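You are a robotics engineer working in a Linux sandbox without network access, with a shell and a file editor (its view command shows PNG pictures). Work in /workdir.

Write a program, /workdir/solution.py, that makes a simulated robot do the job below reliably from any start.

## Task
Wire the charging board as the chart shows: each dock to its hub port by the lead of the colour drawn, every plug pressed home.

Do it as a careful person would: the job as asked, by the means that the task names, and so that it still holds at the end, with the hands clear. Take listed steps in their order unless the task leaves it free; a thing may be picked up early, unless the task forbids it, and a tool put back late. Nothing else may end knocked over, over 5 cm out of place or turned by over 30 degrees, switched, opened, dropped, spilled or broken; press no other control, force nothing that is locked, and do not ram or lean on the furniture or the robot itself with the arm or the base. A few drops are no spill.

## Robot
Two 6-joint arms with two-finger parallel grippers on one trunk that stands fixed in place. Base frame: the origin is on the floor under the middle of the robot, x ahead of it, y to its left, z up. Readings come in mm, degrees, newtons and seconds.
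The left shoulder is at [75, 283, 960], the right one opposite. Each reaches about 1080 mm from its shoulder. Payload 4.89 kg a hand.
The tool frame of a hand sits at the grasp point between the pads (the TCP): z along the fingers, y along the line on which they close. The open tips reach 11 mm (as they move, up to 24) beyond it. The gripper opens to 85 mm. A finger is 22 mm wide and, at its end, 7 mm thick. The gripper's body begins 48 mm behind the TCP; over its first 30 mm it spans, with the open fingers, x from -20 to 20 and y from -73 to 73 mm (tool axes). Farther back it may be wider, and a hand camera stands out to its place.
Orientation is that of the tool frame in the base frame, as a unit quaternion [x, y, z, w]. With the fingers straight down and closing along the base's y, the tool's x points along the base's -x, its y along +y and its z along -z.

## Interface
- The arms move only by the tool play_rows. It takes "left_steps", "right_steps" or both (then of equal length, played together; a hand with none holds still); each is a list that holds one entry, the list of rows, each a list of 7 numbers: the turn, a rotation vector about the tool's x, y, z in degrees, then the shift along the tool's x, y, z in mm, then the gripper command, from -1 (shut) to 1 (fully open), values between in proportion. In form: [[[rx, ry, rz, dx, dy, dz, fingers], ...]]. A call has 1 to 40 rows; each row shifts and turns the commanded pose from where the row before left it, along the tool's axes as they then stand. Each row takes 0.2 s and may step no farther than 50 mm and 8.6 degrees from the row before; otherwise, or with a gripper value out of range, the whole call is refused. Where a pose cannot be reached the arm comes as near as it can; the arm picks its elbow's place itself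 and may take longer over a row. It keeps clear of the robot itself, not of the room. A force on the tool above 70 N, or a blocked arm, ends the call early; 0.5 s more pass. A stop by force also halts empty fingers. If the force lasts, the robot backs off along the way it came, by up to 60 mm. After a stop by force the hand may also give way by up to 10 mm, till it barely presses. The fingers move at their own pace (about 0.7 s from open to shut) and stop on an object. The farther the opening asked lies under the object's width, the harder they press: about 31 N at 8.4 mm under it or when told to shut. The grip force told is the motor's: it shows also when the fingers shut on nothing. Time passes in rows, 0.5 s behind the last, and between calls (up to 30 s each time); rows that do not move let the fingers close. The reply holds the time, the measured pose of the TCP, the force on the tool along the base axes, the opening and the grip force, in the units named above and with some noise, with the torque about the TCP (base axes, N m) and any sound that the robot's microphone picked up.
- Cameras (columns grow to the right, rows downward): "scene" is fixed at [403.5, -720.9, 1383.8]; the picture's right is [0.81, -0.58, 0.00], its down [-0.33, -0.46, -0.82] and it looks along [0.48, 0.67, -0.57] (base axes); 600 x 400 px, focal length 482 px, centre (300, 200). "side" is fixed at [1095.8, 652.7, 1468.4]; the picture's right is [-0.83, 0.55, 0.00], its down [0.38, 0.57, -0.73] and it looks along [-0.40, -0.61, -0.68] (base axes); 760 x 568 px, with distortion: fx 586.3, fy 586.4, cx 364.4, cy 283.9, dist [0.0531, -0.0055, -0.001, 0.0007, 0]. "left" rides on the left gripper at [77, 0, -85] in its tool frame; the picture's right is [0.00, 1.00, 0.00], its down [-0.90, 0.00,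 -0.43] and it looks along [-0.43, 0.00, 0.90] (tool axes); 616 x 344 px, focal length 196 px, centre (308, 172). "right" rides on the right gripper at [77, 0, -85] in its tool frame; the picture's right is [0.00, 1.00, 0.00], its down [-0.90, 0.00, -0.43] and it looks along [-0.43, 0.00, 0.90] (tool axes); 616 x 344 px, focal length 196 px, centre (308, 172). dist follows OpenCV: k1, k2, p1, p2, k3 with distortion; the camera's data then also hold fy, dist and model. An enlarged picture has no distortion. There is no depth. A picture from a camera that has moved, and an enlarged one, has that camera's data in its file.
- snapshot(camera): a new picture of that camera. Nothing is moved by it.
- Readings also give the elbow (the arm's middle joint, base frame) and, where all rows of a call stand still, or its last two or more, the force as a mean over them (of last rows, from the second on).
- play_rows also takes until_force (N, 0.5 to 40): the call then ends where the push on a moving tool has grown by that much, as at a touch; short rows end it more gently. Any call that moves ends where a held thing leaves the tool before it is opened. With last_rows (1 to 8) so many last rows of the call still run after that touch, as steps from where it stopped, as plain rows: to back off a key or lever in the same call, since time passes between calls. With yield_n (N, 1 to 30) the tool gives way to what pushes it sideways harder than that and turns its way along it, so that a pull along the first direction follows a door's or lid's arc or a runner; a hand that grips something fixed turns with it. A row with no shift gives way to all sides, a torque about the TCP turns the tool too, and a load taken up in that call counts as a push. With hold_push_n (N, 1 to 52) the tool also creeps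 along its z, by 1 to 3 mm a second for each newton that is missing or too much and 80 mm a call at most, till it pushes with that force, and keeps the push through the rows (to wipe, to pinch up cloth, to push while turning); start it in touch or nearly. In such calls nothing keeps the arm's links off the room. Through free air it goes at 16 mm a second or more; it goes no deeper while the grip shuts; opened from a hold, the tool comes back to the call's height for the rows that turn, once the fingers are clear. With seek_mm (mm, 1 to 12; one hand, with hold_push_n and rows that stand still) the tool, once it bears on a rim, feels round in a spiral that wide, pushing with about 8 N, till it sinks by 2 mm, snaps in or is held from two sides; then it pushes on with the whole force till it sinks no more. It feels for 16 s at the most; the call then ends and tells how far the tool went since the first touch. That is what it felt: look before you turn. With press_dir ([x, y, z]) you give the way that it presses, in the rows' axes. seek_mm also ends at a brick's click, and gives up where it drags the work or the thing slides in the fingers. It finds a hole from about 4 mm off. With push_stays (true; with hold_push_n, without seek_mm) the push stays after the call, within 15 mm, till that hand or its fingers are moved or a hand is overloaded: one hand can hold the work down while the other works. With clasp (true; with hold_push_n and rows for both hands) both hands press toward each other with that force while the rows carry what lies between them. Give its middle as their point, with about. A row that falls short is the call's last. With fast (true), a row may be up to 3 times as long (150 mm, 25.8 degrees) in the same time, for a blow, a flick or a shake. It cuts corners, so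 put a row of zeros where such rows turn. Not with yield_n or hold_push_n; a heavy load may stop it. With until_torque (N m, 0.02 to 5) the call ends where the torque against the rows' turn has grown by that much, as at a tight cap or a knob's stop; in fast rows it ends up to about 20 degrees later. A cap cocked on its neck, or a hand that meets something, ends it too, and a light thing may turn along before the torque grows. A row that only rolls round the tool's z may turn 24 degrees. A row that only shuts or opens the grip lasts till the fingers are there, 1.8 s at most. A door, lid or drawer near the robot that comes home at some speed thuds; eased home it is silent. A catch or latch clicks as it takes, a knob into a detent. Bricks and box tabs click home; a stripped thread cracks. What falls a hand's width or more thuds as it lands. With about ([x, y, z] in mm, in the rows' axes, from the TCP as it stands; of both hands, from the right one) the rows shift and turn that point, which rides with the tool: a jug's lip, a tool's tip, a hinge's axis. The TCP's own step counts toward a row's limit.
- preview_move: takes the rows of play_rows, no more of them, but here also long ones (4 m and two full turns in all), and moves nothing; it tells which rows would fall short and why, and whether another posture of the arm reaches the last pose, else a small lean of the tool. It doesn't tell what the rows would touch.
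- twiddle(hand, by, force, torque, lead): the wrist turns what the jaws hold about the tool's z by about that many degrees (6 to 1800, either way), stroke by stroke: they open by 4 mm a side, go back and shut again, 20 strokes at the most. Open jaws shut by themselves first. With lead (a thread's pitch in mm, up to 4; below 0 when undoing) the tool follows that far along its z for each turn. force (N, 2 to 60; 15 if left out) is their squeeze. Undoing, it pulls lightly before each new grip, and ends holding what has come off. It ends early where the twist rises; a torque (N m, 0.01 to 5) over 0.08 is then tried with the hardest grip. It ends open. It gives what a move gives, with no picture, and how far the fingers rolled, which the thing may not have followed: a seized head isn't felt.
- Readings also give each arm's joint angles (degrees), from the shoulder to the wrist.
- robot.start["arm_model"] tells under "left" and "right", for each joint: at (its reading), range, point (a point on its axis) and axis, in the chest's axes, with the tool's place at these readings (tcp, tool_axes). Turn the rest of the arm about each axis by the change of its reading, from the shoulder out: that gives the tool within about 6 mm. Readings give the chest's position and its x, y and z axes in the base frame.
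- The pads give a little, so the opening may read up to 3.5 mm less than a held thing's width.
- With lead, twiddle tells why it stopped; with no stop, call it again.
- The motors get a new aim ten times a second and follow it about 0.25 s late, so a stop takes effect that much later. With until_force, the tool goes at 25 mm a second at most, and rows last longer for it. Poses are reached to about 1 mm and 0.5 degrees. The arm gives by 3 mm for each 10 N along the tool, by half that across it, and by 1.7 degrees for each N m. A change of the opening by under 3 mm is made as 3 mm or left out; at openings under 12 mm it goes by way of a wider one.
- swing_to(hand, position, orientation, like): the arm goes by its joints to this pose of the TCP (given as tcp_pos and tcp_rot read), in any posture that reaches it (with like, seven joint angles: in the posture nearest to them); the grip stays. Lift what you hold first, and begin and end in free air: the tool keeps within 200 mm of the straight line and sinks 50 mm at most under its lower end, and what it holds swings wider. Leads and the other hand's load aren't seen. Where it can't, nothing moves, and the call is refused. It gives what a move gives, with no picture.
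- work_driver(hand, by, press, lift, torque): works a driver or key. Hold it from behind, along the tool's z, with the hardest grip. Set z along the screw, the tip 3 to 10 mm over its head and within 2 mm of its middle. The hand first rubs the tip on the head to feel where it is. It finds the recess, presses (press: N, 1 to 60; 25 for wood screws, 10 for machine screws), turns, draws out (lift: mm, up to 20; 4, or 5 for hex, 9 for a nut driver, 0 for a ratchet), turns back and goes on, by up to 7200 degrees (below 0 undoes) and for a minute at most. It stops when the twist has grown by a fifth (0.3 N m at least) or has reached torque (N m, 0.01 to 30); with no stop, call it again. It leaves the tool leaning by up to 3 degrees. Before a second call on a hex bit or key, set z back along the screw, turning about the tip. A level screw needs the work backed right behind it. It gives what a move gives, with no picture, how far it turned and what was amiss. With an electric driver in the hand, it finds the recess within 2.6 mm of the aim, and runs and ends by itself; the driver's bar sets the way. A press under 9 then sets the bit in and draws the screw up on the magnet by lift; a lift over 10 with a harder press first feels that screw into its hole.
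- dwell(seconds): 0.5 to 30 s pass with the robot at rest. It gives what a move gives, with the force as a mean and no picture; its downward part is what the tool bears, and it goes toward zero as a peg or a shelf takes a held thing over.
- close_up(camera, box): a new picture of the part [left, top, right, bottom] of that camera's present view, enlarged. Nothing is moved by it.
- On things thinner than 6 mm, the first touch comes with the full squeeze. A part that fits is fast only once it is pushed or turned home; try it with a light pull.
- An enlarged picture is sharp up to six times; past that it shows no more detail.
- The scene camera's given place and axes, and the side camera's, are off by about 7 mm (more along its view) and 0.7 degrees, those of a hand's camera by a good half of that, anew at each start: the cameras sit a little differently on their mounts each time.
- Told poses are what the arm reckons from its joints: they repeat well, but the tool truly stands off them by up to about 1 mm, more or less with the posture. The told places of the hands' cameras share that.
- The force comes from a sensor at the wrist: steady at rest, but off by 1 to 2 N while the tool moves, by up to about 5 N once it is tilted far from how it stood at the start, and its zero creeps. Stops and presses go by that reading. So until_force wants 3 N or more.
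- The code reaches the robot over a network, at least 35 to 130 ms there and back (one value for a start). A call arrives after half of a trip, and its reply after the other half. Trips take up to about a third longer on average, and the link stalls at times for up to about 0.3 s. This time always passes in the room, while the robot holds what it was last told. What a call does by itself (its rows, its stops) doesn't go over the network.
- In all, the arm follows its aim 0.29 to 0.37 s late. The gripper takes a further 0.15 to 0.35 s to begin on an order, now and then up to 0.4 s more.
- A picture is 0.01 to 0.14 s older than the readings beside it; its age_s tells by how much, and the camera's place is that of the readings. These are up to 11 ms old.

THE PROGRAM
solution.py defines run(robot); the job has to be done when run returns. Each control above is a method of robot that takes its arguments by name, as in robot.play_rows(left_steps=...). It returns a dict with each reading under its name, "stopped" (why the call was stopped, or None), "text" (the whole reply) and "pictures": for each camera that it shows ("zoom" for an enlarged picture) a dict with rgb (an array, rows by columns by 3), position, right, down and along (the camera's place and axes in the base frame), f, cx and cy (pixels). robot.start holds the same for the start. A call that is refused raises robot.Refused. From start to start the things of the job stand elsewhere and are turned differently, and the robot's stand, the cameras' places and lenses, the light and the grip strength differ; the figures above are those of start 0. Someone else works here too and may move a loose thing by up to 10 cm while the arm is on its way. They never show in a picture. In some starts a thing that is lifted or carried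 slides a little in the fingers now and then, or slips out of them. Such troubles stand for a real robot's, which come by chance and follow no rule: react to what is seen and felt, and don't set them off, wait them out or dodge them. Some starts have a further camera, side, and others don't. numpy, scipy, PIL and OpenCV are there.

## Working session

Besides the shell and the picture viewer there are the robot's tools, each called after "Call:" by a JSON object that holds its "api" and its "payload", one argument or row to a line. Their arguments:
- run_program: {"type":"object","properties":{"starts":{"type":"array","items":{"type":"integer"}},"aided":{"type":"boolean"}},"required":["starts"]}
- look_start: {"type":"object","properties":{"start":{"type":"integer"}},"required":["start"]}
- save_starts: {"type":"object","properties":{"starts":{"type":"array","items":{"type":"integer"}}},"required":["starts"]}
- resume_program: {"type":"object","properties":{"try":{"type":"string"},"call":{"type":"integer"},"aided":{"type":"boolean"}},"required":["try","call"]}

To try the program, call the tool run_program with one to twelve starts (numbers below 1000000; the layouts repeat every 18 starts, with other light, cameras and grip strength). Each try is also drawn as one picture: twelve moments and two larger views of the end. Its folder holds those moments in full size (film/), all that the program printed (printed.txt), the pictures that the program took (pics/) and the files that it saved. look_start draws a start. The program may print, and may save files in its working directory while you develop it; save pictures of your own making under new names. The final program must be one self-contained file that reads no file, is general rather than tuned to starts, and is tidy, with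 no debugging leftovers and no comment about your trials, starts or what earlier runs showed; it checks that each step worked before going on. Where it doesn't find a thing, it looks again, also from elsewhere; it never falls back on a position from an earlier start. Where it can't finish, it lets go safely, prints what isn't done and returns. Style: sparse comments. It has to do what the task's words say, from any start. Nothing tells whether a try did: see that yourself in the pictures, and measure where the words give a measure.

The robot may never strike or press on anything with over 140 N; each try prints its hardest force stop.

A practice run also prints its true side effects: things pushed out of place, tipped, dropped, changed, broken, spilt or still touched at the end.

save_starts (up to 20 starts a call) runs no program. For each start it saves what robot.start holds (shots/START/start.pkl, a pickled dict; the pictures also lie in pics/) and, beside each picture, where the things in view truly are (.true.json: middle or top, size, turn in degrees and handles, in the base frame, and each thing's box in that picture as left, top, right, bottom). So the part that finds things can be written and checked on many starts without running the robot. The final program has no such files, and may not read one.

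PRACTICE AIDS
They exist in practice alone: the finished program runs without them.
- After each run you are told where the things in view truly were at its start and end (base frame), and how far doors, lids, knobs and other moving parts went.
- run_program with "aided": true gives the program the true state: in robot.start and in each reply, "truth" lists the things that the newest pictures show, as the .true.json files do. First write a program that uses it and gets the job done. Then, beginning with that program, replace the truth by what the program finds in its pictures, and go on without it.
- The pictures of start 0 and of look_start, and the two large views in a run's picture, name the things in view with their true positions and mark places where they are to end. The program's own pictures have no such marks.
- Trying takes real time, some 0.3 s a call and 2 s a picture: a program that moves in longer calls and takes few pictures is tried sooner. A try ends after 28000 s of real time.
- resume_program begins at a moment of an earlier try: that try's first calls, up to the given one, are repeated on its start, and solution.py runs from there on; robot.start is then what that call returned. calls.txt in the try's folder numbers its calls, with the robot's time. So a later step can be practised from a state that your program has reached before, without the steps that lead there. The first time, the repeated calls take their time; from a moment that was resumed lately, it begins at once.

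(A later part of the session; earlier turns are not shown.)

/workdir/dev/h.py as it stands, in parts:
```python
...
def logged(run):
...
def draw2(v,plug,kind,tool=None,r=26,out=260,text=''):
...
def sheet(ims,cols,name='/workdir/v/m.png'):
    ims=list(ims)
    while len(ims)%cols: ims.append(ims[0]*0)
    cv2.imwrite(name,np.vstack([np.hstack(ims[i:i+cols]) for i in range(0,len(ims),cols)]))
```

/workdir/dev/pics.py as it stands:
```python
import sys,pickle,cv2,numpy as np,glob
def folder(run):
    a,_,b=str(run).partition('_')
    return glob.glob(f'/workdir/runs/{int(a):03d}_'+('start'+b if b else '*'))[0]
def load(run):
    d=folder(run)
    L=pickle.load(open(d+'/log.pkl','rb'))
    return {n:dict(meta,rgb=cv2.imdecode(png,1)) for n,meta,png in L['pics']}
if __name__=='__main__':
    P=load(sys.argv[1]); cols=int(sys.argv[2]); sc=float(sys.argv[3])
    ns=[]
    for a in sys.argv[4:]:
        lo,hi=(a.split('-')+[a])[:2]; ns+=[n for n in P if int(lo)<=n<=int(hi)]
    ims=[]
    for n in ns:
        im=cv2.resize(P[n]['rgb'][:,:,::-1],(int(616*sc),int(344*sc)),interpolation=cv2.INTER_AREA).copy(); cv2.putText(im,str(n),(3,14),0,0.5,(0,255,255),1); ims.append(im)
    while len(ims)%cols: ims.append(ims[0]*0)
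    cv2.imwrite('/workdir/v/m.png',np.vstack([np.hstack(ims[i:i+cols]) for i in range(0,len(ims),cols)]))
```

```bash
cd /workdir && cat dev/p3_job.py; cat dev/p9_debug.py
```

```text
# ---------------------------------------------------------------- the job

ORDER = ("red", "purple", "green", "blue", "orange")
PATIENCE = 6  # setbacks with one lead before the others get their turn
SLANT = 35
DROOP = (65, 307)  # how far behind and below the held plug the other one hangs
PROBES = ([(0, 0)], [(0, 0), (1.4, 0), (-1.4, 0)], [(0, 1.3), (0, -1.3), (2.8, 0), (-2.8, 0)])

# how far a plug may be from where it is reckoned (plug frame: three shifts, three turns)
LYING = (2, 2, 0.3, 1, 1, 5)
HANGING = (0.3, 4, 4, 6, 3, 4)
PICKED = (2, 0.3, 0.15, 0.5, 2, 0.7)
LEVELLED = (0.15, 0.3, 3, 0.5, 4, 0.7)
SLID = (1, 0.3, 1.5, 0.5, 5, 0.7)
CARRIED = (2, 0.7, 3, 0.5, 8, 1)
STANDING = (4, 0.7, 0.2, 3, 2, 2)

LOOSE, STARTED, HOME = "loose", "started", "home"


class End:
    def __init__(self, kind, socket):
        self.kind, self.socket, self.state = kind, socket, LOOSE


class Lead:
    def __init__(self, colour, hub, dock):
        self.colour, self.hub, self.dock = colour, hub, dock
        self.ends = (hub, dock)
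        self.spot = None
        self.under = set()
        self.setbacks = 0

    @property
    def done(self):
        return all(end.state == HOME for end in self.ends)

    def end_with(self, kind):
        return self.hub if kind == HUB_PLUG else self.dock

    def opposite(self, end):
        return self.dock if end is self.hub else self.hub


class Hold:
    """A plug in the fingers; `kind.width` is what lies between them, `grip` its pose in the tool frame."""

    def __init__(self, lead, end, kind, grip):
        self.lead, self.end, self.kind, self.grip = lead, end, kind, grip
        self.doubtful = False

    @property
    def tip(self):
        return place(self.grip, (self.kind.length / 2 + self.kind.metal) * X)

    @property
    def slant(self):
        return np.degrees(np.arctan2(self.grip[0, 0], self.grip[2, 0]))

    @property
    def fit_to_press(self):
        front = place(inv(self.grip), [11, 0, TIP])[0]
        rear = place(self.grip, [5 - self.kind.length / 2, 0, 0])
        return (not self.doubtful and (self.kind == self.end.kind or self.end.kind == ROUND_PLUG)
                and 20 < self.slant < (53 if self.end.kind == HUB_PLUG else 44)
                and front < self.kind.length / 2 - 0.5 and rear[2] < TIP + 1 and abs(rear[0]) < 12)


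def grasp(kind, slant, lying=False):
    """The tool's pose in the plug frame, with the fingers just behind the front of the body."""
    sin, cos = np.sin(np.radians(slant)), np.cos(np.radians(slant))
    height = 11 * abs(cos) - kind.thick / 2 if lying else 3 - 11 * cos
    edge = np.array([kind.length / 2 - (2.7 if lying else 4) - 11 * sin, 0, height])
    return frame([sin, 0, cos], -Y, edge - TIP * np.array([cos, 0, -sin]))


def rolls(seen):
    """The four ways to call a plug's sides width and thickness."""
    edgewise = seen.kind._replace(width=seen.kind.thick, thick=seen.kind.width)
    return [(kind, seen.pose @ turn(X, roll))
            for kind, roll in ((seen.kind, 0), (seen.kind, 180), (edgewise, 90), (edgewise, 270))]


def straightened(plug, share):
    """The pose turned part of the way toward hanging straight down."""
    return frame((1 - share) * plug[:3, 0] - share * Z, plug[:3, 1], plug[:3, 3])


def unrolled(plug):
    return frame(plug[:3, 0], np.cross(Z, plug[:3, 0]), plug[:3, 3])


def seat(arm, end):
    """The pose of a plug that is home, as the arm reckons it."""
    return arm.board @ shift(end.socket + end.kind.length / 2 * Z) @ frame(-Z, -Y)


class Job(Cell):
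    def __init__(self, robot):
        super().__init__(robot)
        self.dock_kinds = {}
        self.leads = []

    # ------------------------------------------------------------ board and chart

    def find_board(self):
        for arm in self.arms:
            board = find_hub(View(self.robot.start["pictures"][arm.name]), self.board[:3, 3])
            if board is not None:
                return board
        for x, y, arm in itertools.product((620, 740, 500), (0, 150), self.arms):
            self.bring(arm, shift([x, -y * arm.side, 1060]) @ leaning(0, 0))
            board = find_hub(self.look(arm, np.array([x, 0, 785]), 400), np.array([x, -y * arm.side, 785]))
            if board is not None:
                return board
        raise Setback("the board is not in sight")

    def calibrate(self, arm):
        """Find the board as this arm reckons it, and how its camera really sits."""
        board, views = self.board, []
        for yaw, lean in ((0, 35), (0, -5), (-80 * arm.side, -40), (60 * arm.side, 25)):
            middle = place(board, [45, -25 * arm.side, 0])
            for tool in self.viewpoints(arm, middle, [(yaw, lean), (yaw / 2, lean)], 240)[:1]:
                self.bring(arm, tool)
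                views.append(self.look(arm, middle, 135))
                if arm.board is None:
                    board = find_hub(views[0], board[:3, 3], 80)
                    if board is None:
                        raise Setback("the hub is not in sight")
                for reach in (12, 4):
                    sightings = [(view, sight_sockets(view, board, reach)) for view in views]
                    if sum(len(found) for _, found in sightings) < 4:
                        raise Setback("the sockets are not in sight")
                    board, arm.fix, error = adjust(sightings, board)
                arm.board = board
        if error > 0.3:
            raise Setback("the pictures of the board disagree")
        self.board, self.blocks = board, BLOCKS
        for _, found in sightings:
            for index, kind, _ in found:
                self.dock_kinds.setdefault(index - len(PORTS), []).append(kind)

    def study_chart(self, arm):
        for x, y, z, lean in ((0, 0, 215, 65), (60, 40, 200, 60), (-60, -40, 240, 60)):
            self.bring(arm, self.board @ shift([x, y, z]) @ leaning(0, lean))
            chart = read_chart(self.look(arm, place(self.board, [380, 0, 90]), 220), arm.board)
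            if chart:
                for colour, (port, dock) in chart.items():
                    kind = max((FLAT_PLUG, ROUND_PLUG), key=self.dock_kinds.get(dock, []).count)
                    self.leads.append(Lead(colour, End(HUB_PLUG, PORTS[port]), End(kind, DOCKS[dock])))
                    print(f"chart: {colour} from dock {dock + 1} to port {port + 1}")
                return

    def prepare(self):
        self.board = self.find_board()
        for arm in self.arms:
            self.calibrate(arm)
            if not self.leads:
                self.study_chart(arm)
        if not self.leads:
            raise Setback("the chart can't be read")

    # ------------------------------------------------------------ finding leads

    def spots(self, view, colour):
        """Where plugs of the colour seem to lie on the table, judged from one picture."""
        level = self.board[2, 3] + TABLE + 4
        pixels = np.moveaxis(np.indices(view.size[::-1])[::-1], 0, -1)
        scale = view.f / ((view.on_level(pixels, level) - view.eye) @ view.pose[:3, 2])
        points = [view.on_level(blob.pixel, level) for blob in thick_blobs(view, colour, scale)]
        local = [place(inv(self.board), point) for point in points]
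        return [point for point, (x, y, _) in zip(points, local)
                if -200 < x < (300 if abs(y) < 230 else 420) and abs(y) < 620]

    def nearer(self, point):
        return self.arms[int(point[1] > 0.5 * self.board[1, 3])]

    def overhead(self, point, distance):
        arm = self.nearer(point)
        stances = [(-90 * arm.side, -20), (-60 * arm.side, -10), (-30 * arm.side, 0), (0, 0), (0, 20)]
        tools = self.viewpoints(arm, point, stances, distance)
        if not tools:
            raise Setback("can't look at that place")
        self.bring(arm, tools[0])
        return arm

    def survey(self):
        """Note where the leads lie beside the board, and which lies under which."""
        for side in (1, -1):
            point = place(self.board, [70, 290 * side, TABLE])
            arm = self.overhead(point, 330)
            view = self.look(arm, point, 190)
            for lead in self.leads:
                spots = [spot for spot in self.spots(view, lead.colour) if self.nearer(spot) is arm]
                if spots:
                    lead.spot = spots[0]
                    lead.under = lying_over(view, lead.colour, view.scale(point))

    def search(self, lead):
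        """Look for the lead where it was last seen, then everywhere."""
        places = [place(self.board, [x, y, TABLE])
                  for x, y in itertools.product((-40, 170), (-280, 280, 0, -450, 450))]
        if lead.spot is not None:
            places = [lead.spot] + sorted(places, key=lambda point: norm(point - lead.spot))
        for point in places:
            try:
                arm = self.overhead(point, 260)
            except Setback:
                continue
            spots = sorted(self.spots(self.look(arm, point, 150), lead.colour), key=lambda spot: norm(spot - point))
            if spots:
                first = spots[lead.setbacks % len(spots)]
                lead.spot = np.mean([spot for spot in spots if norm(spot - first) < 70], axis=0)
                return self.overhead(lead.spot, 240) if norm(lead.spot - point) > 70 else arm
        lead.spot = None
        raise Setback(f"the {lead.colour} lead is not in sight")

    # ------------------------------------------------------------ taking plugs

    def lying_grasps(self, arm, lead, seen, top):
        """(cost, end, kind, plug pose, grasp, opening) for each way to take a lying plug."""
        kind, plug = max(rolls(seen), key=lambda option: option[1][2, 2])
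        plug, end = unrolled(plug), lead.end_with(seen.kind)
        shares = ((arm, end), (self.other(arm), lead.opposite(end)))
        too_far = any(hand.spheres(shift(25 * Z) @ seat(hand, its) @ grasp(its.kind, SLANT)) is None
                      for hand, its in shares)
        for slant, skew, extra in itertools.product((35, 42, 50, 62, 76, 90, 110), (0, -8, 8), (12, 6)):
            offset = turn(Z, skew) @ grasp(kind, slant, lying=True)
            opening = kind.width + extra + abs(skew) / 4
            gaps = [self.gap({arm: shift(up * Z) @ plug @ offset}, opening) for up in (3, 30, 110)]
            if min(gaps) > 0.7:
                points = place(plug @ offset, finger_points(opening))
                low = points[points[:, 2] < plug[2, 3] + 3]
                crowded = sample(top.clutter, top.project(low)[None]).mean()
                good = Hold(lead, end, kind, inv(offset)).fit_to_press
                cost = (abs(slant - SLANT) / 10 + abs(skew) / 4 + (12 - extra) / 4 + 10 * (not good) + 60 * crowded
                        + 3 * (end is lead.dock) + 50 * too_far + 3 * max(2.5 - gaps[0], 0) + 40 * max(0.75 - seen.score, 0))
                yield cost, end, kind, plug, offset, opening

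    def pick_up(self, lead):
        arm = self.search(lead)
        top = self.look(arm, lead.spot, 60)
        stances = [(-35 * arm.side, 25), (0, 25), (35 * arm.side, 22), (-90 * arm.side, -58), (0, 42)]
        plugs = []
        for tool in self.viewpoints(arm, lead.spot, stances, 210):
            if unit((tool @ arm.camera)[:3, 3] - lead.spot) @ unit(top.eye - lead.spot) < 0.9:
                self.bring(arm, tool)
                views = [top, self.look(arm, lead.spot, 55)]
                plugs = find_plugs(views, lead.colour, [end.kind for end in lead.ends], lead.spot, 90)
                if plugs:
                    break
        options = sorted((option for seen in plugs for option in self.lying_grasps(arm, lead, seen, top)),
                         key=lambda option: option[0])
        if not options:
            raise Setback(f"no way to take the {lead.colour} lead")
        _, end, kind, plug, offset, arm.spread = options[0]
        self.bring(arm, shift(25 * Z) @ plug @ offset)
        plug = unrolled(self.confirm(arm, lead, kind, plug, LYING))
        goal = plug @ offset
        touched = self.push(arm, 16.5, 4, self.lower(arm, goal, TIP * Z, [14]))
        above = (arm.tool - goal)[2, 3]
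        if above > kind.thick / 2:
            self.glide(arm, shift(30 * Z) @ arm.aim)
            raise Setback("the fingers have met something")
        if touched and abs(above) < 2.5:
            plug = shift(above * Z) @ plug
        self.close_on(arm, lead, end, kind, plug, PICKED)

    def confirm(self, arm, lead, kind, plug, play):
        """A last look, from just before the grasp."""
        view = self.look(arm, plug[:3, 3], 32)
        plug, score = fit_plug([view], lead.colour, kind, plug, play, WIDE)
        if score < 0.45:
            raise Setback(f"the {lead.colour} plug is not where it was")
        return plug

    def close_on(self, arm, lead, end, kind, plug, play):
        opening = arm.spread
        self.grip(arm, 0)
        if abs(arm.opening - kind.width) > 2.2:
            measured = arm.opening
            self.grip(arm, max(opening, measured + 6))
            self.glide(arm, arm.aim @ shift(-40 * Z))
            raise Setback(f"the fingers have closed to {measured} mm, not on the {lead.colour} plug")
        grip = inv(arm.tool) @ plug
        arm.hold = Hold(lead, end, kind, frame(grip[:3, 0] * [1, 0, 1], -Y, grip[:3, 3] * [1, 0, 1]))
        self.check_grip(arm, play)

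    def check_grip(self, arm, play, views=None):
        """Measure how the plug sits in the fingers; False if the pictures don't show it."""
        hold = arm.hold
        plug = arm.tool @ hold.grip
        views = views or [self.look(arm, plug[:3, 3], 28)]
        plug, score = fit_plug(views, hold.lead.colour, hold.kind, plug, play, WIDE, arm.tool)
        hold.doubtful = score < 0.4
        if not hold.doubtful:
            hold.grip = inv(arm.tool) @ plug
        return not hold.doubtful

    @property
    def handover(self):
        """Where a hanging plug is offered: over the hub, in easy reach of both arms."""
        return np.array([min(self.board[0, 3] + 20, 700), 0, self.board[2, 3] + 145])

    def hang_pose(self, arm):
        rise = np.radians(arm.hold.slant - SLANT)
        at = self.handover + [0, DROOP[0] * np.cos(rise) * arm.side, DROOP[1] + 30 * np.sin(rise)]
        return shift(at) @ leaning(-90 * arm.side, SLANT - 90) @ shift(-arm.hold.grip[:3, 3])

    def take_hanging(self, holder):
        lead, taker = holder.hold.lead, self.other(holder)
        end = lead.opposite(holder.hold.end)
        top, near = self.hang_pose(holder), self.handover
        lead.spot = near - (145 - TABLE) * Z
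        taker.spread = end.kind.width + 26
        yaws = ((43, 110), (20, 87), (60, -7))[lead.setbacks % 3]
        first, second = (self.viewpoints(taker, near, [(yaw * taker.side, lean) for lean in (54, 44, 34)], 200)[0]
                         for yaw in yaws)
        self.travel({holder: top, taker: first}, {holder: 360, taker: CRUISE})
        self.wait(3.5)
        views = [self.look(taker, near, 50)]
< truncated lines 324-371 >
            stance = leaning(-90 * arm.side, 0)
            self.travel({arm: self.board @ shift([90, -430 * arm.side, 330]) @ stance}, {arm: 360})
            self.glide(arm, self.board @ shift([90, -290 * arm.side, TABLE + 55]) @ stance, step=25)
            lead.spot = place(self.board, [90, -290 * arm.side, TABLE])
        self.let_go(arm)

    # ------------------------------------------------------------ plugging

    def approach(self, arm, end, goal):
        """Go to a socket, with the other hand near enough for the cord and watching from the side."""
        other, point = self.other(arm), place(self.board, end.socket + 20 * Z)
        stances = [(yaw * other.side, lean) for yaw in (80, 70, 55) for lean in (50, 40)]
        for tool in self.viewpoints(other, point, stances, 325 if other.hold else 285):
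            if self.gap({arm: goal, other: tool}) > min(self.gap({arm: goal}), 15) - 1:
                return self.travel({arm: goal, other: tool})
        raise Setback("no room for both hands")

    def sight_in(self, arm):
        """Measure the held plug against the socket below it, with the cameras of both hands."""
        end, other = arm.hold.end, self.other(arm)
        own = self.look(arm, place(arm.board, end.socket + 28 * Z), 34)
        anchor(own, arm.board, end, 3)
        side = self.look(other, place(other.board, end.socket + 20 * Z), 34)
        side.pose = arm.board @ inv(other.board) @ side.pose
        anchor(side, arm.board, end, 6)
        if not self.check_grip(arm, CARRIED, [own, side]):
            self.check_grip(arm, SLID, [own])

    def plug_in(self, arm):
        hold = arm.hold
        end, home = hold.end, seat(arm, hold.end)
        hover = shift((end.kind.metal + 14) * Z) @ home
        self.approach(arm, end, hover @ inv(hold.grip))
        for probes in PROBES:
            self.glide(arm, hover @ inv(hold.grip), step=15)
            self.sight_in(arm)
            if not hold.fit_to_press:
                break
            for probe in probes:
                touch = shift([*probe, end.kind.metal]) @ home @ inv(hold.grip)
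                self.push(arm, 22, 11, 0.7 * self.lower(arm, touch, hold.tip, [9, 4]))
                entered = place(inv(arm.board) @ arm.tool, hold.tip)[2] < -1.8
                if (entered or probe == (0, 0)) and self.press_home(arm):
                    return self.let_go(arm)
        hold.doubtful = True
        self.glide(arm, shift(30 * Z) @ arm.aim)
        raise Setback(f"the {hold.lead.colour} plug needs a new grip")

    def press_home(self, arm):
        """Press the held plug on; True if it then stands in its socket."""
        hold, start = arm.hold, arm.tool[2, 3]
        for force in (22, 28, 34):
            before = arm.tool[2, 3]
            self.push(arm, 24, force)
            if "snap" in self.heard:
                hold.end.state = HOME
                return True
            if before - arm.tool[2, 3] < 0.8:
                break
        if start - arm.tool[2, 3] > 1.5 or hold.end.state == STARTED:
            view = self.look(arm, seat(arm, hold.end)[:3, 3], 30)
            hold.end.state = self.state_in(view, arm, hold.lead, hold.end) or LOOSE
        return hold.end.state != LOOSE

    @staticmethod
    def state_in(view, arm, lead, end):
        """How the picture shows the plug at its socket; None if it doesn't show it."""
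        home = seat(arm, end)
        plug, score = fit_plug([view], lead.colour, end.kind, home, STANDING, WIDE, arm.tool if arm.hold else None)
        if score < 0.45:
            return None
        proud = (plug - home)[2, 3]
        return HOME if proud < 1 else STARTED if proud < end.kind.metal - 2.5 else LOOSE

    def free_arm(self, end):
        arm = self.nearer(place(self.board, end.socket))
        return self.other(arm) if arm.hold else arm

    def press_again(self, lead, end):
        arm = self.free_arm(end)
        self.take_standing(arm, lead, end)
        if self.press_home(arm):
            self.let_go(arm)
        if end.state != HOME:
            raise Setback(f"the {lead.colour} plug is not home")

    def unplug(self, lead, end):
        """Take a plug out again, so that the other end of its lead can be taken hanging."""
        arm = self.free_arm(end)
        self.take_standing(arm, lead, end)
        end.state = LOOSE
        self.glide(arm, shift(18 * Z) @ arm.aim, step=5)
        self.check_grip(arm, (4, *SLID[1:]))

    def step(self, lead):
        holders = [arm for arm in self.arms if arm.hold]
        poor = [arm for arm in holders if not arm.hold.fit_to_press]
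        started = [end for end in lead.ends if end.state == STARTED]
        home = [end for end in lead.ends if end.state == HOME]
        if len(holders) == 2 and poor:
            self.let_hang(poor[0])
        elif len(holders) == 2:
            self.plug_in(next(arm for arm in holders if arm.hold.end is lead.dock))
        elif started:
            self.press_again(lead, started[0])
        elif home and holders and not poor:
            self.plug_in(holders[0])
        elif home:
            self.unplug(lead, home[0])
        elif holders:
            self.take_hanging(holders[0])
        else:
            self.pick_up(lead)

    def wire(self, lead):
        limit = lead.setbacks + PATIENCE
        for _ in range(25):
            if lead.done or lead.setbacks >= limit:
                break
            try:
                self.step(lead)
            except Setback as setback:
                print(setback)
                lead.setbacks += 1
        self.empty_hands()

    def empty_hands(self):
        for arm in self.arms:
            try:
                if arm.hold:
                    self.let_hang(arm) if self.other(arm).hold else self.lay_down(arm)
            except Setback:
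                arm.hold = None
                self.grip(arm, 40)

    def inspect(self):
        """Look at every plug that should be home, from elsewhere if it doesn't show."""
        unsure = [(lead, end) for lead in self.leads for end in lead.ends if end.state != LOOSE]
        for yaw, lean, distance in ((0, 35, 230), (25, 30, 190), (-25, 38, 190), (0, 20, 170)):
            seen_from_here = []
            for _, target in list(unsure):
                if target in seen_from_here:
                    continue
                group = [(lead, end) for lead, end in unsure if end not in seen_from_here
                         and end.socket[0] == target.socket[0] and norm(end.socket - target.socket) < 100]
                seen_from_here += [end for _, end in group]
                point = place(self.board, np.mean([end.socket for _, end in group], axis=0) + 15 * Z)
                arm = self.nearer(point)
                for tool in self.viewpoints(arm, point, [(yaw, lean)], distance):
                    self.bring(arm, tool)
                    view = self.look(arm, point, 62 if len(group) > 1 else 35)
                    for lead, end in group:
                        state = self.state_in(view, arm, lead, end)
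                        if state:
                            end.state = HOME if state == HOME else STARTED
                            unsure.remove((lead, end))
        for _, end in unsure:
            end.state = STARTED

    def wire_all(self):
        for _ in range(14):
            waiting = {lead.colour: lead for lead in self.leads if not lead.done}
            if not waiting:
                return
            self.wire(min(waiting.values(), key=lambda lead: (
                lead.setbacks // PATIENCE, len(lead.under & waiting.keys()), ORDER.index(lead.colour))))
            if self.popped or all(lead.done for lead in self.leads):
                self.popped = False
                self.inspect()

    def finish(self):
        self.empty_hands()
        try:
            self.travel({arm: self.resting(arm) for arm in self.arms})
        except Setback as setback:
            print(setback)
        for lead in self.leads:
            if not lead.done:
                print(f"not done: the {lead.colour} lead (hub plug {lead.hub.state}, dock plug {lead.dock.state})")
        if not self.leads:
            print("not done: no lead is wired")
        elif all(lead.done for lead in self.leads):
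            print("all leads are home")


def run(robot):
    job = Job(robot)
    try:
        job.prepare()
        job.survey()
        job.wire_all()
    except (Setback, robot.Refused) as trouble:
        print(trouble)
    job.finish()


# ======================= development wrapper
import pickle, time, traceback, functools
np.set_printoptions(precision=2, suppress=True, linewidth=170)
class Spy:
    def __init__(s, robot):
        s.r = robot; s.start = robot.start; s.Refused = robot.Refused; s.n = 0; s.t = robot.start['time']; s.truth = {}; s.pics = 0; s.last = robot.start
    def __getattr__(s, name):
        def call(**kw):
            reply = getattr(s.r, name)(**kw)
            s.n += 1; s.t = reply.get('time', s.t)
            if name in ('play_rows', 'dwell'): s.last = reply
            if reply.get('truth') and name in ('snapshot', 'close_up'):
                s.truth = reply['truth']
            for pic in reply.get('pictures', {}).values():
                s.pics += 1
                LOG['pics'].append((s.n, {k: v for k, v in pic.items() if k != 'rgb'}, cv2.imencode('.png', pic['rgb'])[1]))
            for line_ in reply['text'].split('\n'):
                if 'heard' in line_ or 'reach' in line_: say('   ~', line_[:200])
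            if reply.get('stopped') and 'as much as was asked' not in reply['stopped']: say('   STOP', reply['stopped'][:200])
            return reply
        return call
LOG = {'pics': [], 'fits': [], 'states': {}}
SPY = None
def say(*a):
    print(f'[{SPY.n} {SPY.t:.0f}s]' if SPY else '', *a)
def six(T):
    return np.concatenate([T[:3, 3], Rotation.from_matrix(T[:3, :3]).as_euler('xyz', degrees=True)])
def wrap(obj, name, after=None, before=None):
    g = globals() if obj is None else None
    f = g[name] if g else getattr(obj, name)
    def w(*a, **k):
        if before: before(*a, **k)
        r = f(*a, **k)
        if after: after(r, *a, **k)
        return r
    if g: g[name] = w
    else: setattr(obj, name, w)
def truths(colour):
    return [(t['size'][0], t['centre'], t.get('yaw'), t.get('tilt')) for t in (SPY.truth or []) if t['name'] == colour + ' plug']
def mid(kind, plug):
    return place(plug, [(kind.metal - RELIEF) / 2, 0, 0])
def ginfo(h):
    return f'grip {h.grip[:3,3]} slant {h.slant:.1f} front {place(inv(h.grip), [11, 0, TIP])[0]:.1f} fit {h.fit_to_press}'
for n_ in ('pick_up', 'take_hanging', 'plug_in', 'let_hang', 'unplug', 'press_again', 'lay_down'):
    if hasattr(Job, n_):
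        wrap(Job, n_, before=lambda s, x, *a, n_=n_, **k: say('==', n_, getattr(x, 'name', ''), getattr(x, 'colour', '') or (x.hold.lead.colour if getattr(x, 'hold', None) else '')))
wrap(Job, 'calibrate', after=lambda r, s, arm: say('calib', arm.name, six(arm.board), six(arm.fix)))
wrap(None, 'find_plugs', after=lambda r, views, colour, *a: say('find_plugs', [(p.kind.width, mid(p.kind, p.pose), round(np.degrees(np.arctan2(p.pose[1, 1], p.pose[0, 1]))), p.pose[2, :2], round(float(p.score), 2)) for p in r], truths(colour)))
_fit = fit_plug
def fit_plug(views, colour, kind, guess, play=FREE, reaches=COARSE, tool=None):
    r = _fit(views, colour, kind, guess, play, reaches, tool)
    if play is not FREE:
        say('  fit', len(views), colour, kind.width, 'moved', six(inv(guess) @ r[0]), 'score %.2f' % r[1], *([mid(kind, r[0]), 'tilt %.1f' % np.degrees(np.arccos(-r[0][2, 0])), truths(colour)] if len(views) > 1 else []))
        LOG['fits'].append(dict(n=SPY.n, views=[(v.n, v.pose) for v in views], colour=colour, kind=tuple(kind), guess=guess, play=play, reaches=reaches, tool=tool, out=r))
    return r
wrap(Job, 'check_grip', after=lambda r, s, arm, *a: say('  ', arm.name, 'open', arm.opening, SPY.last[arm.name + '_gripper_force'], ginfo(arm.hold)))
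def _pushed(r, s, arm, by, force, nudge=0):
    e = (arm.tool - arm.aim)[:3, 3]
    extra = ''
    if arm.hold:
        h = arm.hold
        extra = f'tip {place(inv(arm.board) @ arm.tool @ h.grip, (h.kind.length / 2 + h.kind.metal) * X) - h.end.socket}'
    say('  push', force, r, 'nudge', nudge, 'tool', arm.tool[:3, 3], 'err', e, 'F', SPY.last[arm.name + '_wrist_force'], extra)
wrap(Cell, 'push', after=_pushed)
_fs = find_socket
def find_socket(view, board, at, kind, reach, grain=0.25):
    r = _fs(view, board, at, kind, reach, grain)
    if grain != 0.25: say('  socket', at, 'off', r[0] - at, 'score %.2f' % r[1])
    return r
wrap(Job, 'survey', after=lambda r, s: say('survey', [(l.colour, l.spot, l.under) for l in s.leads]))
wrap(Job, 'inspect', before=lambda s: say('== inspect'), after=lambda r, s: say('inspected', [(l.colour, l.hub.state, l.dock.state) for l in s.leads]))
_vinit = View.__init__
def _view(s, *a):
    _vinit(s, *a); s.n = SPY.n
View.__init__ = _view
def dump_state(job):
    def end(e): return (tuple(e.kind), e.socket, e.state)
    return dict(board=job.board, leads=[(l.colour, end(l.hub), end(l.dock), {k: v for k, v in vars(l).items() if k not in ('colour', 'hub', 'dock', 'ends')}) for l in job.leads],
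                arms=[({k: v for k, v in vars(a).items() if k != 'hold'}, a.hold and (a.hold.lead.colour, a.hold.end is a.hold.lead.dock, tuple(a.hold.kind), a.hold.grip, a.hold.doubtful)) for a in job.arms])
def load_state(robot, st):
    job = Job.__new__(Job); job.robot = robot; job.board = st['board']; job.blocks = BLOCKS; job.heard = ''; job.popped = False; job.leads = []; job.arms = []
    def end(t):
        e = End(Kind(*t[0]), t[1]); e.state = t[2]; return e
    for c, h, d, rest in st['leads']:
        l = Lead(c, end(h), end(d)); vars(l).update(rest); job.leads.append(l)
    for d, h in st['arms']:
        a = Arm.__new__(Arm); vars(a).update(d); a.hold = None
        if h:
            l = next(l for l in job.leads if l.colour == h[0]); a.hold = Hold(l, l.ends[h[1]], Kind(*h[2]), h[3]); a.hold.doubtful = h[4]
        job.arms.append(a)
    return job
for n_ in ('step', 'inspect'):
    wrap(Job, n_, before=lambda s, *a: LOG['states'].__setitem__(SPY.n, pickle.dumps(dump_state(s))))
_init = Setback.__init__
def _setback(s, *a):
    say('!! setback', *a); _init(s, *a)
    LOG['n'] = LOG.get('n', 0) + 1
    if LOG['n'] > MAXSET: raise RuntimeError('too many setbacks')
MAXSET = 10
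Setback.__init__ = _setback
def final_pics(spy):
    spy.close_up(camera='scene', box=[150, 110, 450, 310])
_run = run
def run(robot):
    global SPY
    SPY = Spy(robot)
    t0 = time.process_time()
    try:
        _run(SPY)
    except Exception:
        traceback.print_exc(file=__import__('sys').stdout)
    try: final_pics(SPY)
    except Exception: traceback.print_exc(file=__import__('sys').stdout)
    say('END pics', SPY.pics, 'cpu %.0f' % (time.process_time() - t0))
    pickle.dump(LOG, open('log.pkl', 'wb'))
```

```bash
cd /workdir && sed -n 310,378p dev/p3_job.py; cat dev/sum.sh; cat dev/resume.py; cat dev/h.py; ls runs; ls runs/019_start3
```

```text
        return shift(at) @ leaning(-90 * arm.side, SLANT - 90) @ shift(-arm.hold.grip[:3, 3])

    def take_hanging(self, holder):
        lead, taker = holder.hold.lead, self.other(holder)
        end = lead.opposite(holder.hold.end)
        top, near = self.hang_pose(holder), self.handover
        lead.spot = near - (145 - TABLE) * Z
        taker.spread = end.kind.width + 26
        yaws = ((43, 110), (20, 87), (60, -7))[lead.setbacks % 3]
        first, second = (self.viewpoints(taker, near, [(yaw * taker.side, lean) for lean in (54, 44, 34)], 200)[0]
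                         for yaw in yaws)
        self.travel({holder: top, taker: first}, {holder: 360, taker: CRUISE})
        self.wait(3.5)
        views = [self.look(taker, near, 50)]
        self.travel({taker: second})
        views.append(self.look(taker, near, 50))
        plugs = find_plugs(views, lead.colour, [end.kind], near, 100)
        if not plugs:
            raise Setback(f"the loose {lead.colour} plug is not in sight")
        options = []
        for (kind, plug), upright in itertools.product(rolls(plugs[0]), (0, 0.5, 1)):
            goal = straightened(plug, upright) @ grasp(kind, SLANT)
            if (kind == end.kind or end.kind == ROUND_PLUG) and self.gap({holder: holder.aim, taker: goal}) > 10:
                options.append((abs(angles(goal)[0] - 65 * taker.side) + 60 * upright, kind, plug, upright))
        if not options:
            raise Setback(f"the loose {lead.colour} plug hangs the wrong way round")
        _, kind, plug, upright = min(options, key=lambda option: option[0])
        offset = grasp(kind, SLANT)
        self.travel({taker: straightened(plug, upright) @ shift([-20, 0, 25]) @ offset})
        plug = self.confirm(taker, lead, kind, plug, HANGING)
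        self.glide(taker, straightened(plug, upright) @ offset, step=12)
        self.close_on(taker, lead, end, kind, plug, LEVELLED)

    def take_standing(self, arm, lead, end):
        """Grip a plug that stands in its socket."""
        arm.spread = end.kind.width + 13
        offset = grasp(end.kind, SLANT)
        self.approach(arm, end, seat(arm, end) @ offset @ shift(-35 * Z))
        plug, score = fit_plug([self.look(arm, seat(arm, end)[:3, 3], 32)], lead.colour, end.kind, seat(arm, end),
                               STANDING, WIDE)
        if score < 0.3:
            end.state = LOOSE
            raise Setback(f"the {lead.colour} plug is not in its socket")
        plug = shift(np.clip((plug - seat(arm, end))[2, 3], 0, end.kind.metal) * Z) @ seat(arm, end)
        self.glide(arm, plug @ offset, step=12)
        self.close_on(arm, lead, end, end.kind, plug, SLID)

    def let_go(self, arm):
        width, arm.hold = arm.hold.kind.width, None
        self.grip(arm, width + 13)
        self.glide(arm, arm.aim @ shift(-90 * Z), step=30)

    def let_hang(self, arm):
        """Give up a poor grip so that the plug hangs from the other hand."""
        keeper = self.other(arm)
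        low = shift(self.handover + 25 * Z) @ leaning(60 * arm.side, 35) @ shift(-arm.hold.grip[:3, 3])
        self.travel({keeper: self.hang_pose(keeper), arm: low})
        self.let_go(arm)

    def lay_down(self, arm):
        lead = arm.hold.lead
        if all(end.state == LOOSE for end in lead.ends):
            stance = leaning(-90 * arm.side, 0)
            self.travel({arm: self.board @ shift([90, -430 * arm.side, 330]) @ stance}, {arm: 360})
            self.glide(arm, self.board @ shift([90, -290 * arm.side, TABLE + 55]) @ stance, step=25)
            lead.spot = place(self.board, [90, -290 * arm.side, TABLE])
        self.let_go(arm)

    # ------------------------------------------------------------ plugging
#!/bin/sh
# brief of runs
for r in "$@"; do for d in /workdir/runs/$(printf %03d $r)_*; do echo "#### $d"; grep -a "setback\|heard: [^s]\|STOP\|Traceback\|Error\|not done\|all leads\|END\|== \(let_hang\|unplug\|press_again\|lay_down\)\|reach" $d/printed.txt | cut -c1-170; echo "pushes: 11:$(grep -ac 'push 11' $d/printed.txt) 22:$(grep -ac 'push 22' $d/printed.txt) 28:$(grep -ac 'push 28' $d/printed.txt) 34:$(grep -ac 'push 34' $d/printed.txt)"; done; done
"""python dev/resume.py RUN CALL [extra.py] : build solution.py that goes on from the saved state"""
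import sys,pickle,glob,base64,subprocess
from pics import folder
run,call=sys.argv[1],int(sys.argv[2])
L=pickle.load(open(folder(run)+'/log.pkl','rb'))
code=f'''
import base64
STATE = pickle.loads(base64.b64decode({base64.b64encode(L["states"][call])!r}))
def _run(robot):
    robot.n = {call}
    job = load_state(robot, STATE)
    try:
        for arm in job.arms:
            if arm.hold: job.wire(arm.hold.lead)
        job.wire_all()
    except (Setback, robot.Refused) as trouble:
        print(trouble)
    job.finish()
'''
open('/workdir/dev/_resume.py','w').write(code)
subprocess.run(['/workdir/dev/build.sh','dev/_resume.py',*sys.argv[3:]])
import sys,pickle,time
sys.path.insert(0,'/workdir/dev')
from pics import load,folder
exec(open('/workdir/dev/p1_base.py').read()+open('/workdir/dev/p2_cell.py').read()+open('/workdir/dev/p3_job.py').read())
np.set_printoptions(precision=2,suppress=True,linewidth=150)
def six(T): return np.concatenate([T[:3, 3], Rotation.from_matrix(T[:3, :3]).as_euler('xyz', degrees=True)])
def draw(v,plug,kind,r=30,out=400):
    c=v.project(plug[:3,3]); k=out/(2*r*v.scale(plug[:3,3]))
    M=np.array([[k,0,out/2-k*c[0]],[0,k,out/2-k*c[1]]])
    im=cv2.warpAffine((v.rgb*255).astype(np.uint8),M,(out,out),flags=cv2.INTER_CUBIC)
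    pts,_=outline(v,plug,kind)
    for p in v.project(pts): cv2.circle(im,tuple(int(x) for x in np.round(M@[*p,1])),1,(255,255,0),-1)
    return im[:,:,::-1]
def fixes(run):
    import glob,re
    t=open(folder(run)+'/printed.txt').read(); F={};B={}
    for m in re.finditer(r'calib (\w+) \[(.*?)\] \[(.*?)\]',t):
        for D,g in((B,2),(F,3)):
            x=np.array(m.group(g).split(),float); D[m.group(1)]=pose(Rotation.from_euler('xyz',x[3:],degrees=True).as_matrix(),x[:3])
    return F,B
def logged(run):
    import glob
    L=pickle.load(open(folder(run)+'/log.pkl','rb')); P=load(run)
    for f in L['fits']:
        vs=[]
        for n,T in f['views']:
            v=View(P[n]); v.pose=T; v.n=n; vs.append(v)
        f['views']=vs; f['kind']=Kind(*f['kind'])
    return L['fits']
def draw2(v,plug,kind,tool=None,r=26,out=260,text=''):
    c=v.project(plug[:3,3]); k=out/(2*r*v.scale(plug[:3,3]))
    M=np.array([[k,0,out/2-k*c[0]],[0,k,out/2-k*c[1]]])
    im=cv2.warpAffine((v.rgb**0.7*255).astype(np.uint8),M,(out,out),flags=cv2.INTER_CUBIC)
    pts,_=outline(v,plug,kind)
    keep=clear_of_fingers(pts,v.eye,tool,kind.width) if tool is not None and len(pts) else np.ones(len(pts),bool)
    for p,g in zip(v.project(pts),keep): cv2.circle(im,tuple(int(x) for x in np.round(M@[*p,1])),1 if g else 0,(255,255,0) if g else (0,255,255),-1)
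    cv2.putText(im,text,(2,12),0,0.42,(255,255,255),1)
    return im[:,:,::-1]
def sheet(ims,cols,name='/workdir/v/m.png'):
    ims=list(ims)
    while len(ims)%cols: ims.append(ims[0]*0)
    cv2.imwrite(name,np.vstack([np.hstack(ims[i:i+cols]) for i in range(0,len(ims),cols)]))
002_start0
003_start0
004_start0
005_start0
006_start0
007_start0
008_start0
009_start0
010_start0
011_start0
012_start0
013_start0
014_start0
015_start0
016_start0
017_start1
017_start2
017_start3
017_start4
018_start3
019_start3
calls.txt
film
film.png
log.pkl
pics
printed.txt
solution.py
```

```bash
cd /workdir && dev/sum.sh 17 && cat runs/019_start3/printed.txt | cut -c1-220 | head -60; cat dev/x3.py; ls runs/019_start3/pics | head -30
```

```text
#### /workdir/runs/017_start1
[207 352s] == let_hang right orange
all leads are home
[252 421s] END pics 86 cpu 31
pushes: 11:10 22:10 28:0 34:0
#### /workdir/runs/017_start2
[43 83s] == let_hang left red
[200 345s]    ~ heard: pop
[256 432s] == press_again  green
[258 436s] !! setback the green plug is not in its socket
[258 436s] == press_again  green
[268 449s] == unplug  green
[274 455s]    ~ heard: pop
[280 468s] !! setback the loose green plug is not in sight
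[287 481s] !! setback the green plug is not where it was
[292 491s] !! setback the loose green plug is not in sight
[297 502s] !! setback the loose green plug is not in sight
[302 511s] !! setback the loose green plug is not in sight
[302 511s] == lay_down left green
[324 550s] !! setback the green plug is not where it was
[334 567s] !! setback the fingers have met something
all leads are home
[385 648s] END pics 137 cpu 38
pushes: 11:12 22:13 28:1 34:0
#### /workdir/runs/017_start3
[171 310s] !! setback the blue plug needs a new grip
[171 310s] == let_hang left blue
[225 402s] == let_hang left orange
[272 479s] == press_again  green
[274 483s] !! setback the green plug is not in its socket
[274 483s] == unplug  green
[280 490s]    ~ heard: pop
[282 497s]    ~ heard: pop
[286 503s] !! setback the loose green plug is not in sight
[296 520s] == let_hang left green
[297 523s]    STOP stopped in row 14 (left hand): the force on the tool passed its limit at 86 N (the readings are from after the stop); the commanded pose is now the mea
[297 523s] !! setback the arm was stopped
[297 523s] == let_hang left green
[298 525s]    STOP stopped in row 6 (left hand): the force on the tool passed its limit at 86 N (the readings are from after the stop); the commanded pose is now the meas
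[298 525s] !! setback the arm was stopped
[298 525s] == let_hang left green
[298 525s] !! setback no free way for the arms
[298 525s] == let_hang left green
[298 525s] !! setback no free way for the arms
[298 525s] == let_hang right green
[298 525s] !! setback no free way for the arms
[299 528s]    ~ right hand out of reach, approached as far as the arm can: row 1 (row 1: the arm can't take that pose from this posture; short by 0.0 mm and 3.0 degrees)
[299 528s] == lay_down left green
[299 528s] !! setback no free way for the arms
[301 533s]    ~ heard: thud, thud
[319 561s] !! setback no free way for the arms
[319 561s] !! setback no free way for the arms
Traceback (most recent call last):
  File "solution.py", line 1357, in _setback
    if LOG['n'] > MAXSET: raise RuntimeError('too many setbacks')
RuntimeError: too many setbacks
[320 561s] END pics 113 cpu 40
pushes: 11:10 22:10 28:0 34:0
#### /workdir/runs/017_start4
all leads are home
[239 406s] END pics 82 cpu 29
pushes: 11:10 22:10 28:0 34:0
3.87 times; it has an f, cx and cy of its own
[0 520s] == let_hang left green
[1 523s]    STOP stopped in row 14 (left hand): the force on the tool passed its limit at 73 N (the readings are from after the stop); the commanded pose is now the measured one
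[1 523s] !! setback the arm was stopped
time: 523.3
left_tcp_pos: [701.5, 55.9, 1147.4]
left_tcp_rot: [-0.236, 0.956, -0.082, -0.156]
left_wrist_force: [2.1, -8.1, 2.8]
left_ft_torque: [-0.01, -0.04, 0.0]
left_opening: 10.8
left_gripper_force: 33.9
left_joint angles: [13.4, 42.1, 0.0, 30.1, 60.3, 73.4, 39.4]
left_elbow: [335.9, 347.1, 1275.0]
right_tcp_pos: [660.7, -85.4, 1062.8]
right_tcp_rot: [-0.086, 0.991, -0.082, -0.068]
right_wrist_force: [-1.9, 7.0, -3.4]
right_ft_torque: [-0.91, -0.02, 0.52]
right_opening: 17.2
right_gripper_force: 34.1
right_joint angles: [20.5, 33.1, 0.0, 56.8, 79.8, 97.1, 11.2]
right_elbow: [274.9, -332.0, 1316.0]
left joints allow a turn about the tool's z of: [210.0, -130.0]
right joints allow a turn about the tool's z of: [160.0, -180.0]
chest position: [0.1, -1.2, 960.0]
chest axes: [[1.0, -0.0003, 0.0002], [0.0003, 1.0, 0.001], [-0.0002, -0.001, 1.0]]
stops so far: 1, the hardest at 73 N
stopped in row 14 (left hand): the force on the tool passed its limit at 73 N (the readings are from after the stop); the commanded pose is now the measured one
[6 523s] END pics 5 cpu 0
def _run(robot):
    job = load_state(robot, STATE)
    print(robot.start['text'][:900])
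    try: job.let_hang(job.arms[1])
    except Setback: pass
    print(job.heard)
    robot.snapshot(camera='scene'); robot.snapshot(camera='side'); robot.snapshot(camera='left'); robot.snapshot(camera='right')
339_zoom.json
339_zoom.png
341_scene.json
341_scene.png
342_side.json
342_side.png
343_left.json
343_left.png
344_right.json
344_right.png
345_zoom.json
345_zoom.png
```

```bash
cd /workdir && python - <<'E'
import cv2,numpy as np
d='runs/019_start3/pics/'
a=cv2.imread(d+'341_scene.png');b=cv2.imread(d+'342_side.png');c=cv2.imread(d+'343_left.png');e=cv2.imread(d+'344_right.png')
a=cv2.resize(a,(852,568))
top=np.hstack([a,b]); bot=np.hstack([c,e]); bot=cv2.resize(bot,(top.shape[1],int(bot.shape[0]*top.shape[1]/bot.shape[1])))
cv2.imwrite('v/m.png',np.vstack([top,bot]))
E
```

```text
(no output)
```

View /workdir/v/m.png

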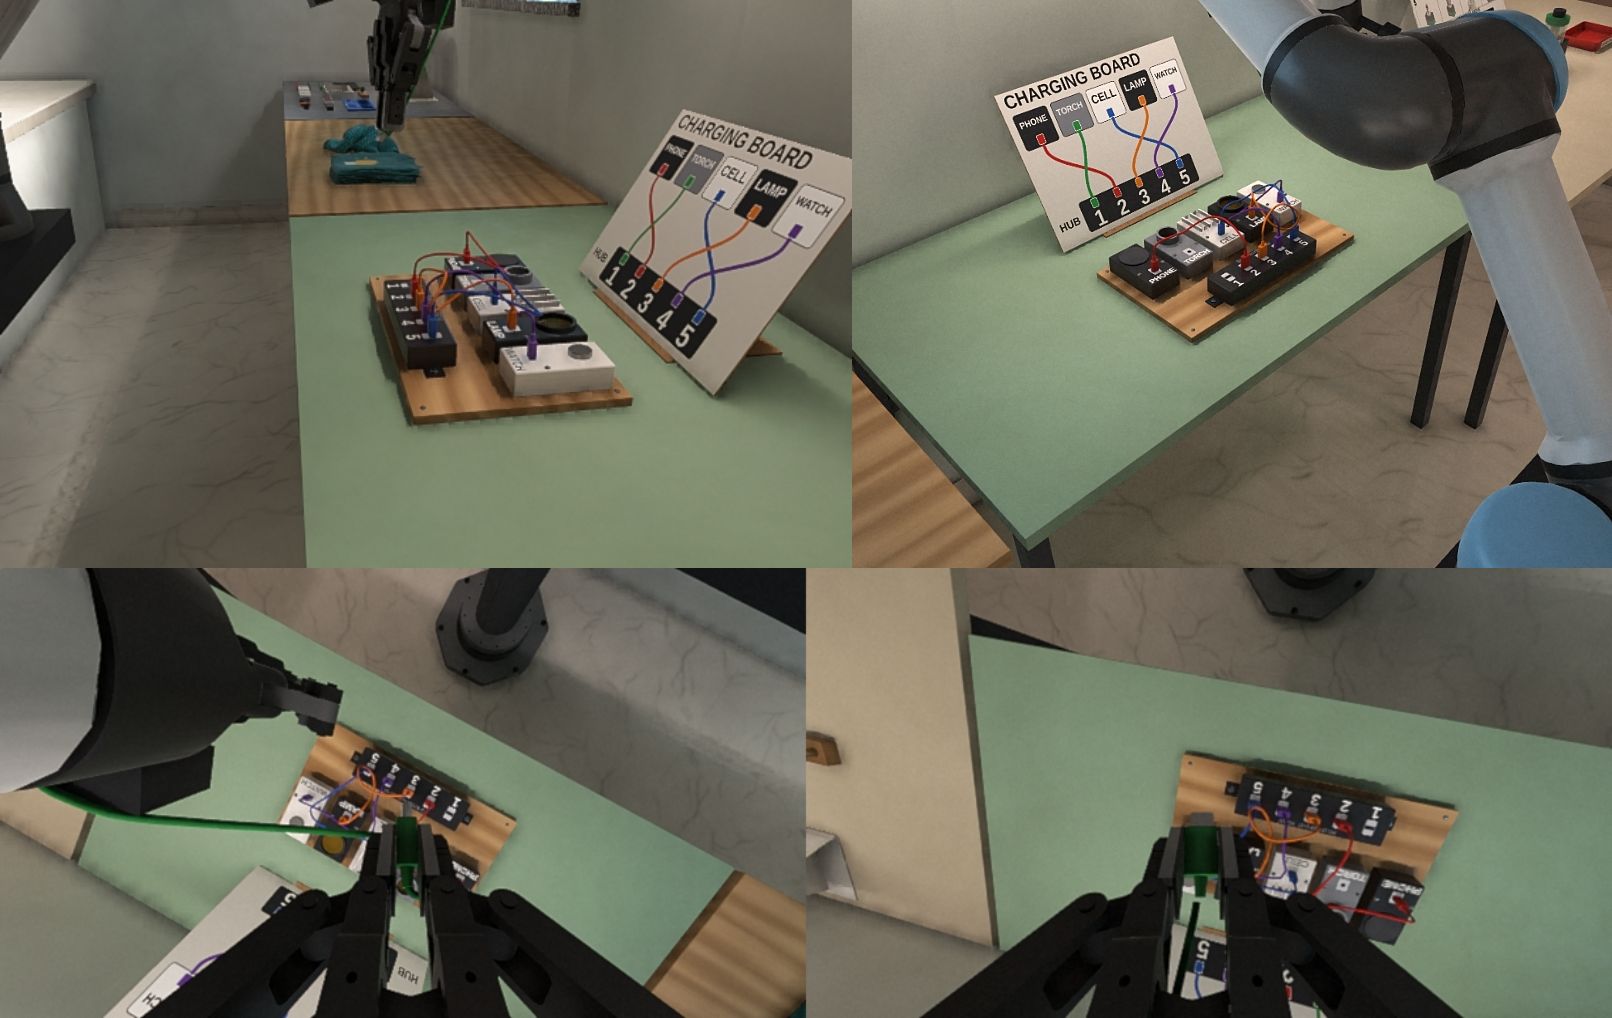

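```bash
cd /workdir && cat > dev/t20.py <<'E'
exec(open('/workdir/dev/h.py').read())
ims=[]
for run in sys.argv[2:]:
    for f in logged(run):
        if f['out'][1]<float(sys.argv[1]):
            for v in f['views']:
                ims.append(draw2(v,f['out'][0],f['kind'],f['tool'],out=230,text=f"{run} {f['n']} {f['colour'][:3]} {f['out'][1]:.2f} {f['play'][0]}"))
print(len(ims)); sheet(ims[:42],7)
E
python dev/t20.py 0.56 17_1 17_2 17_3 17_4
```

```text
55
```

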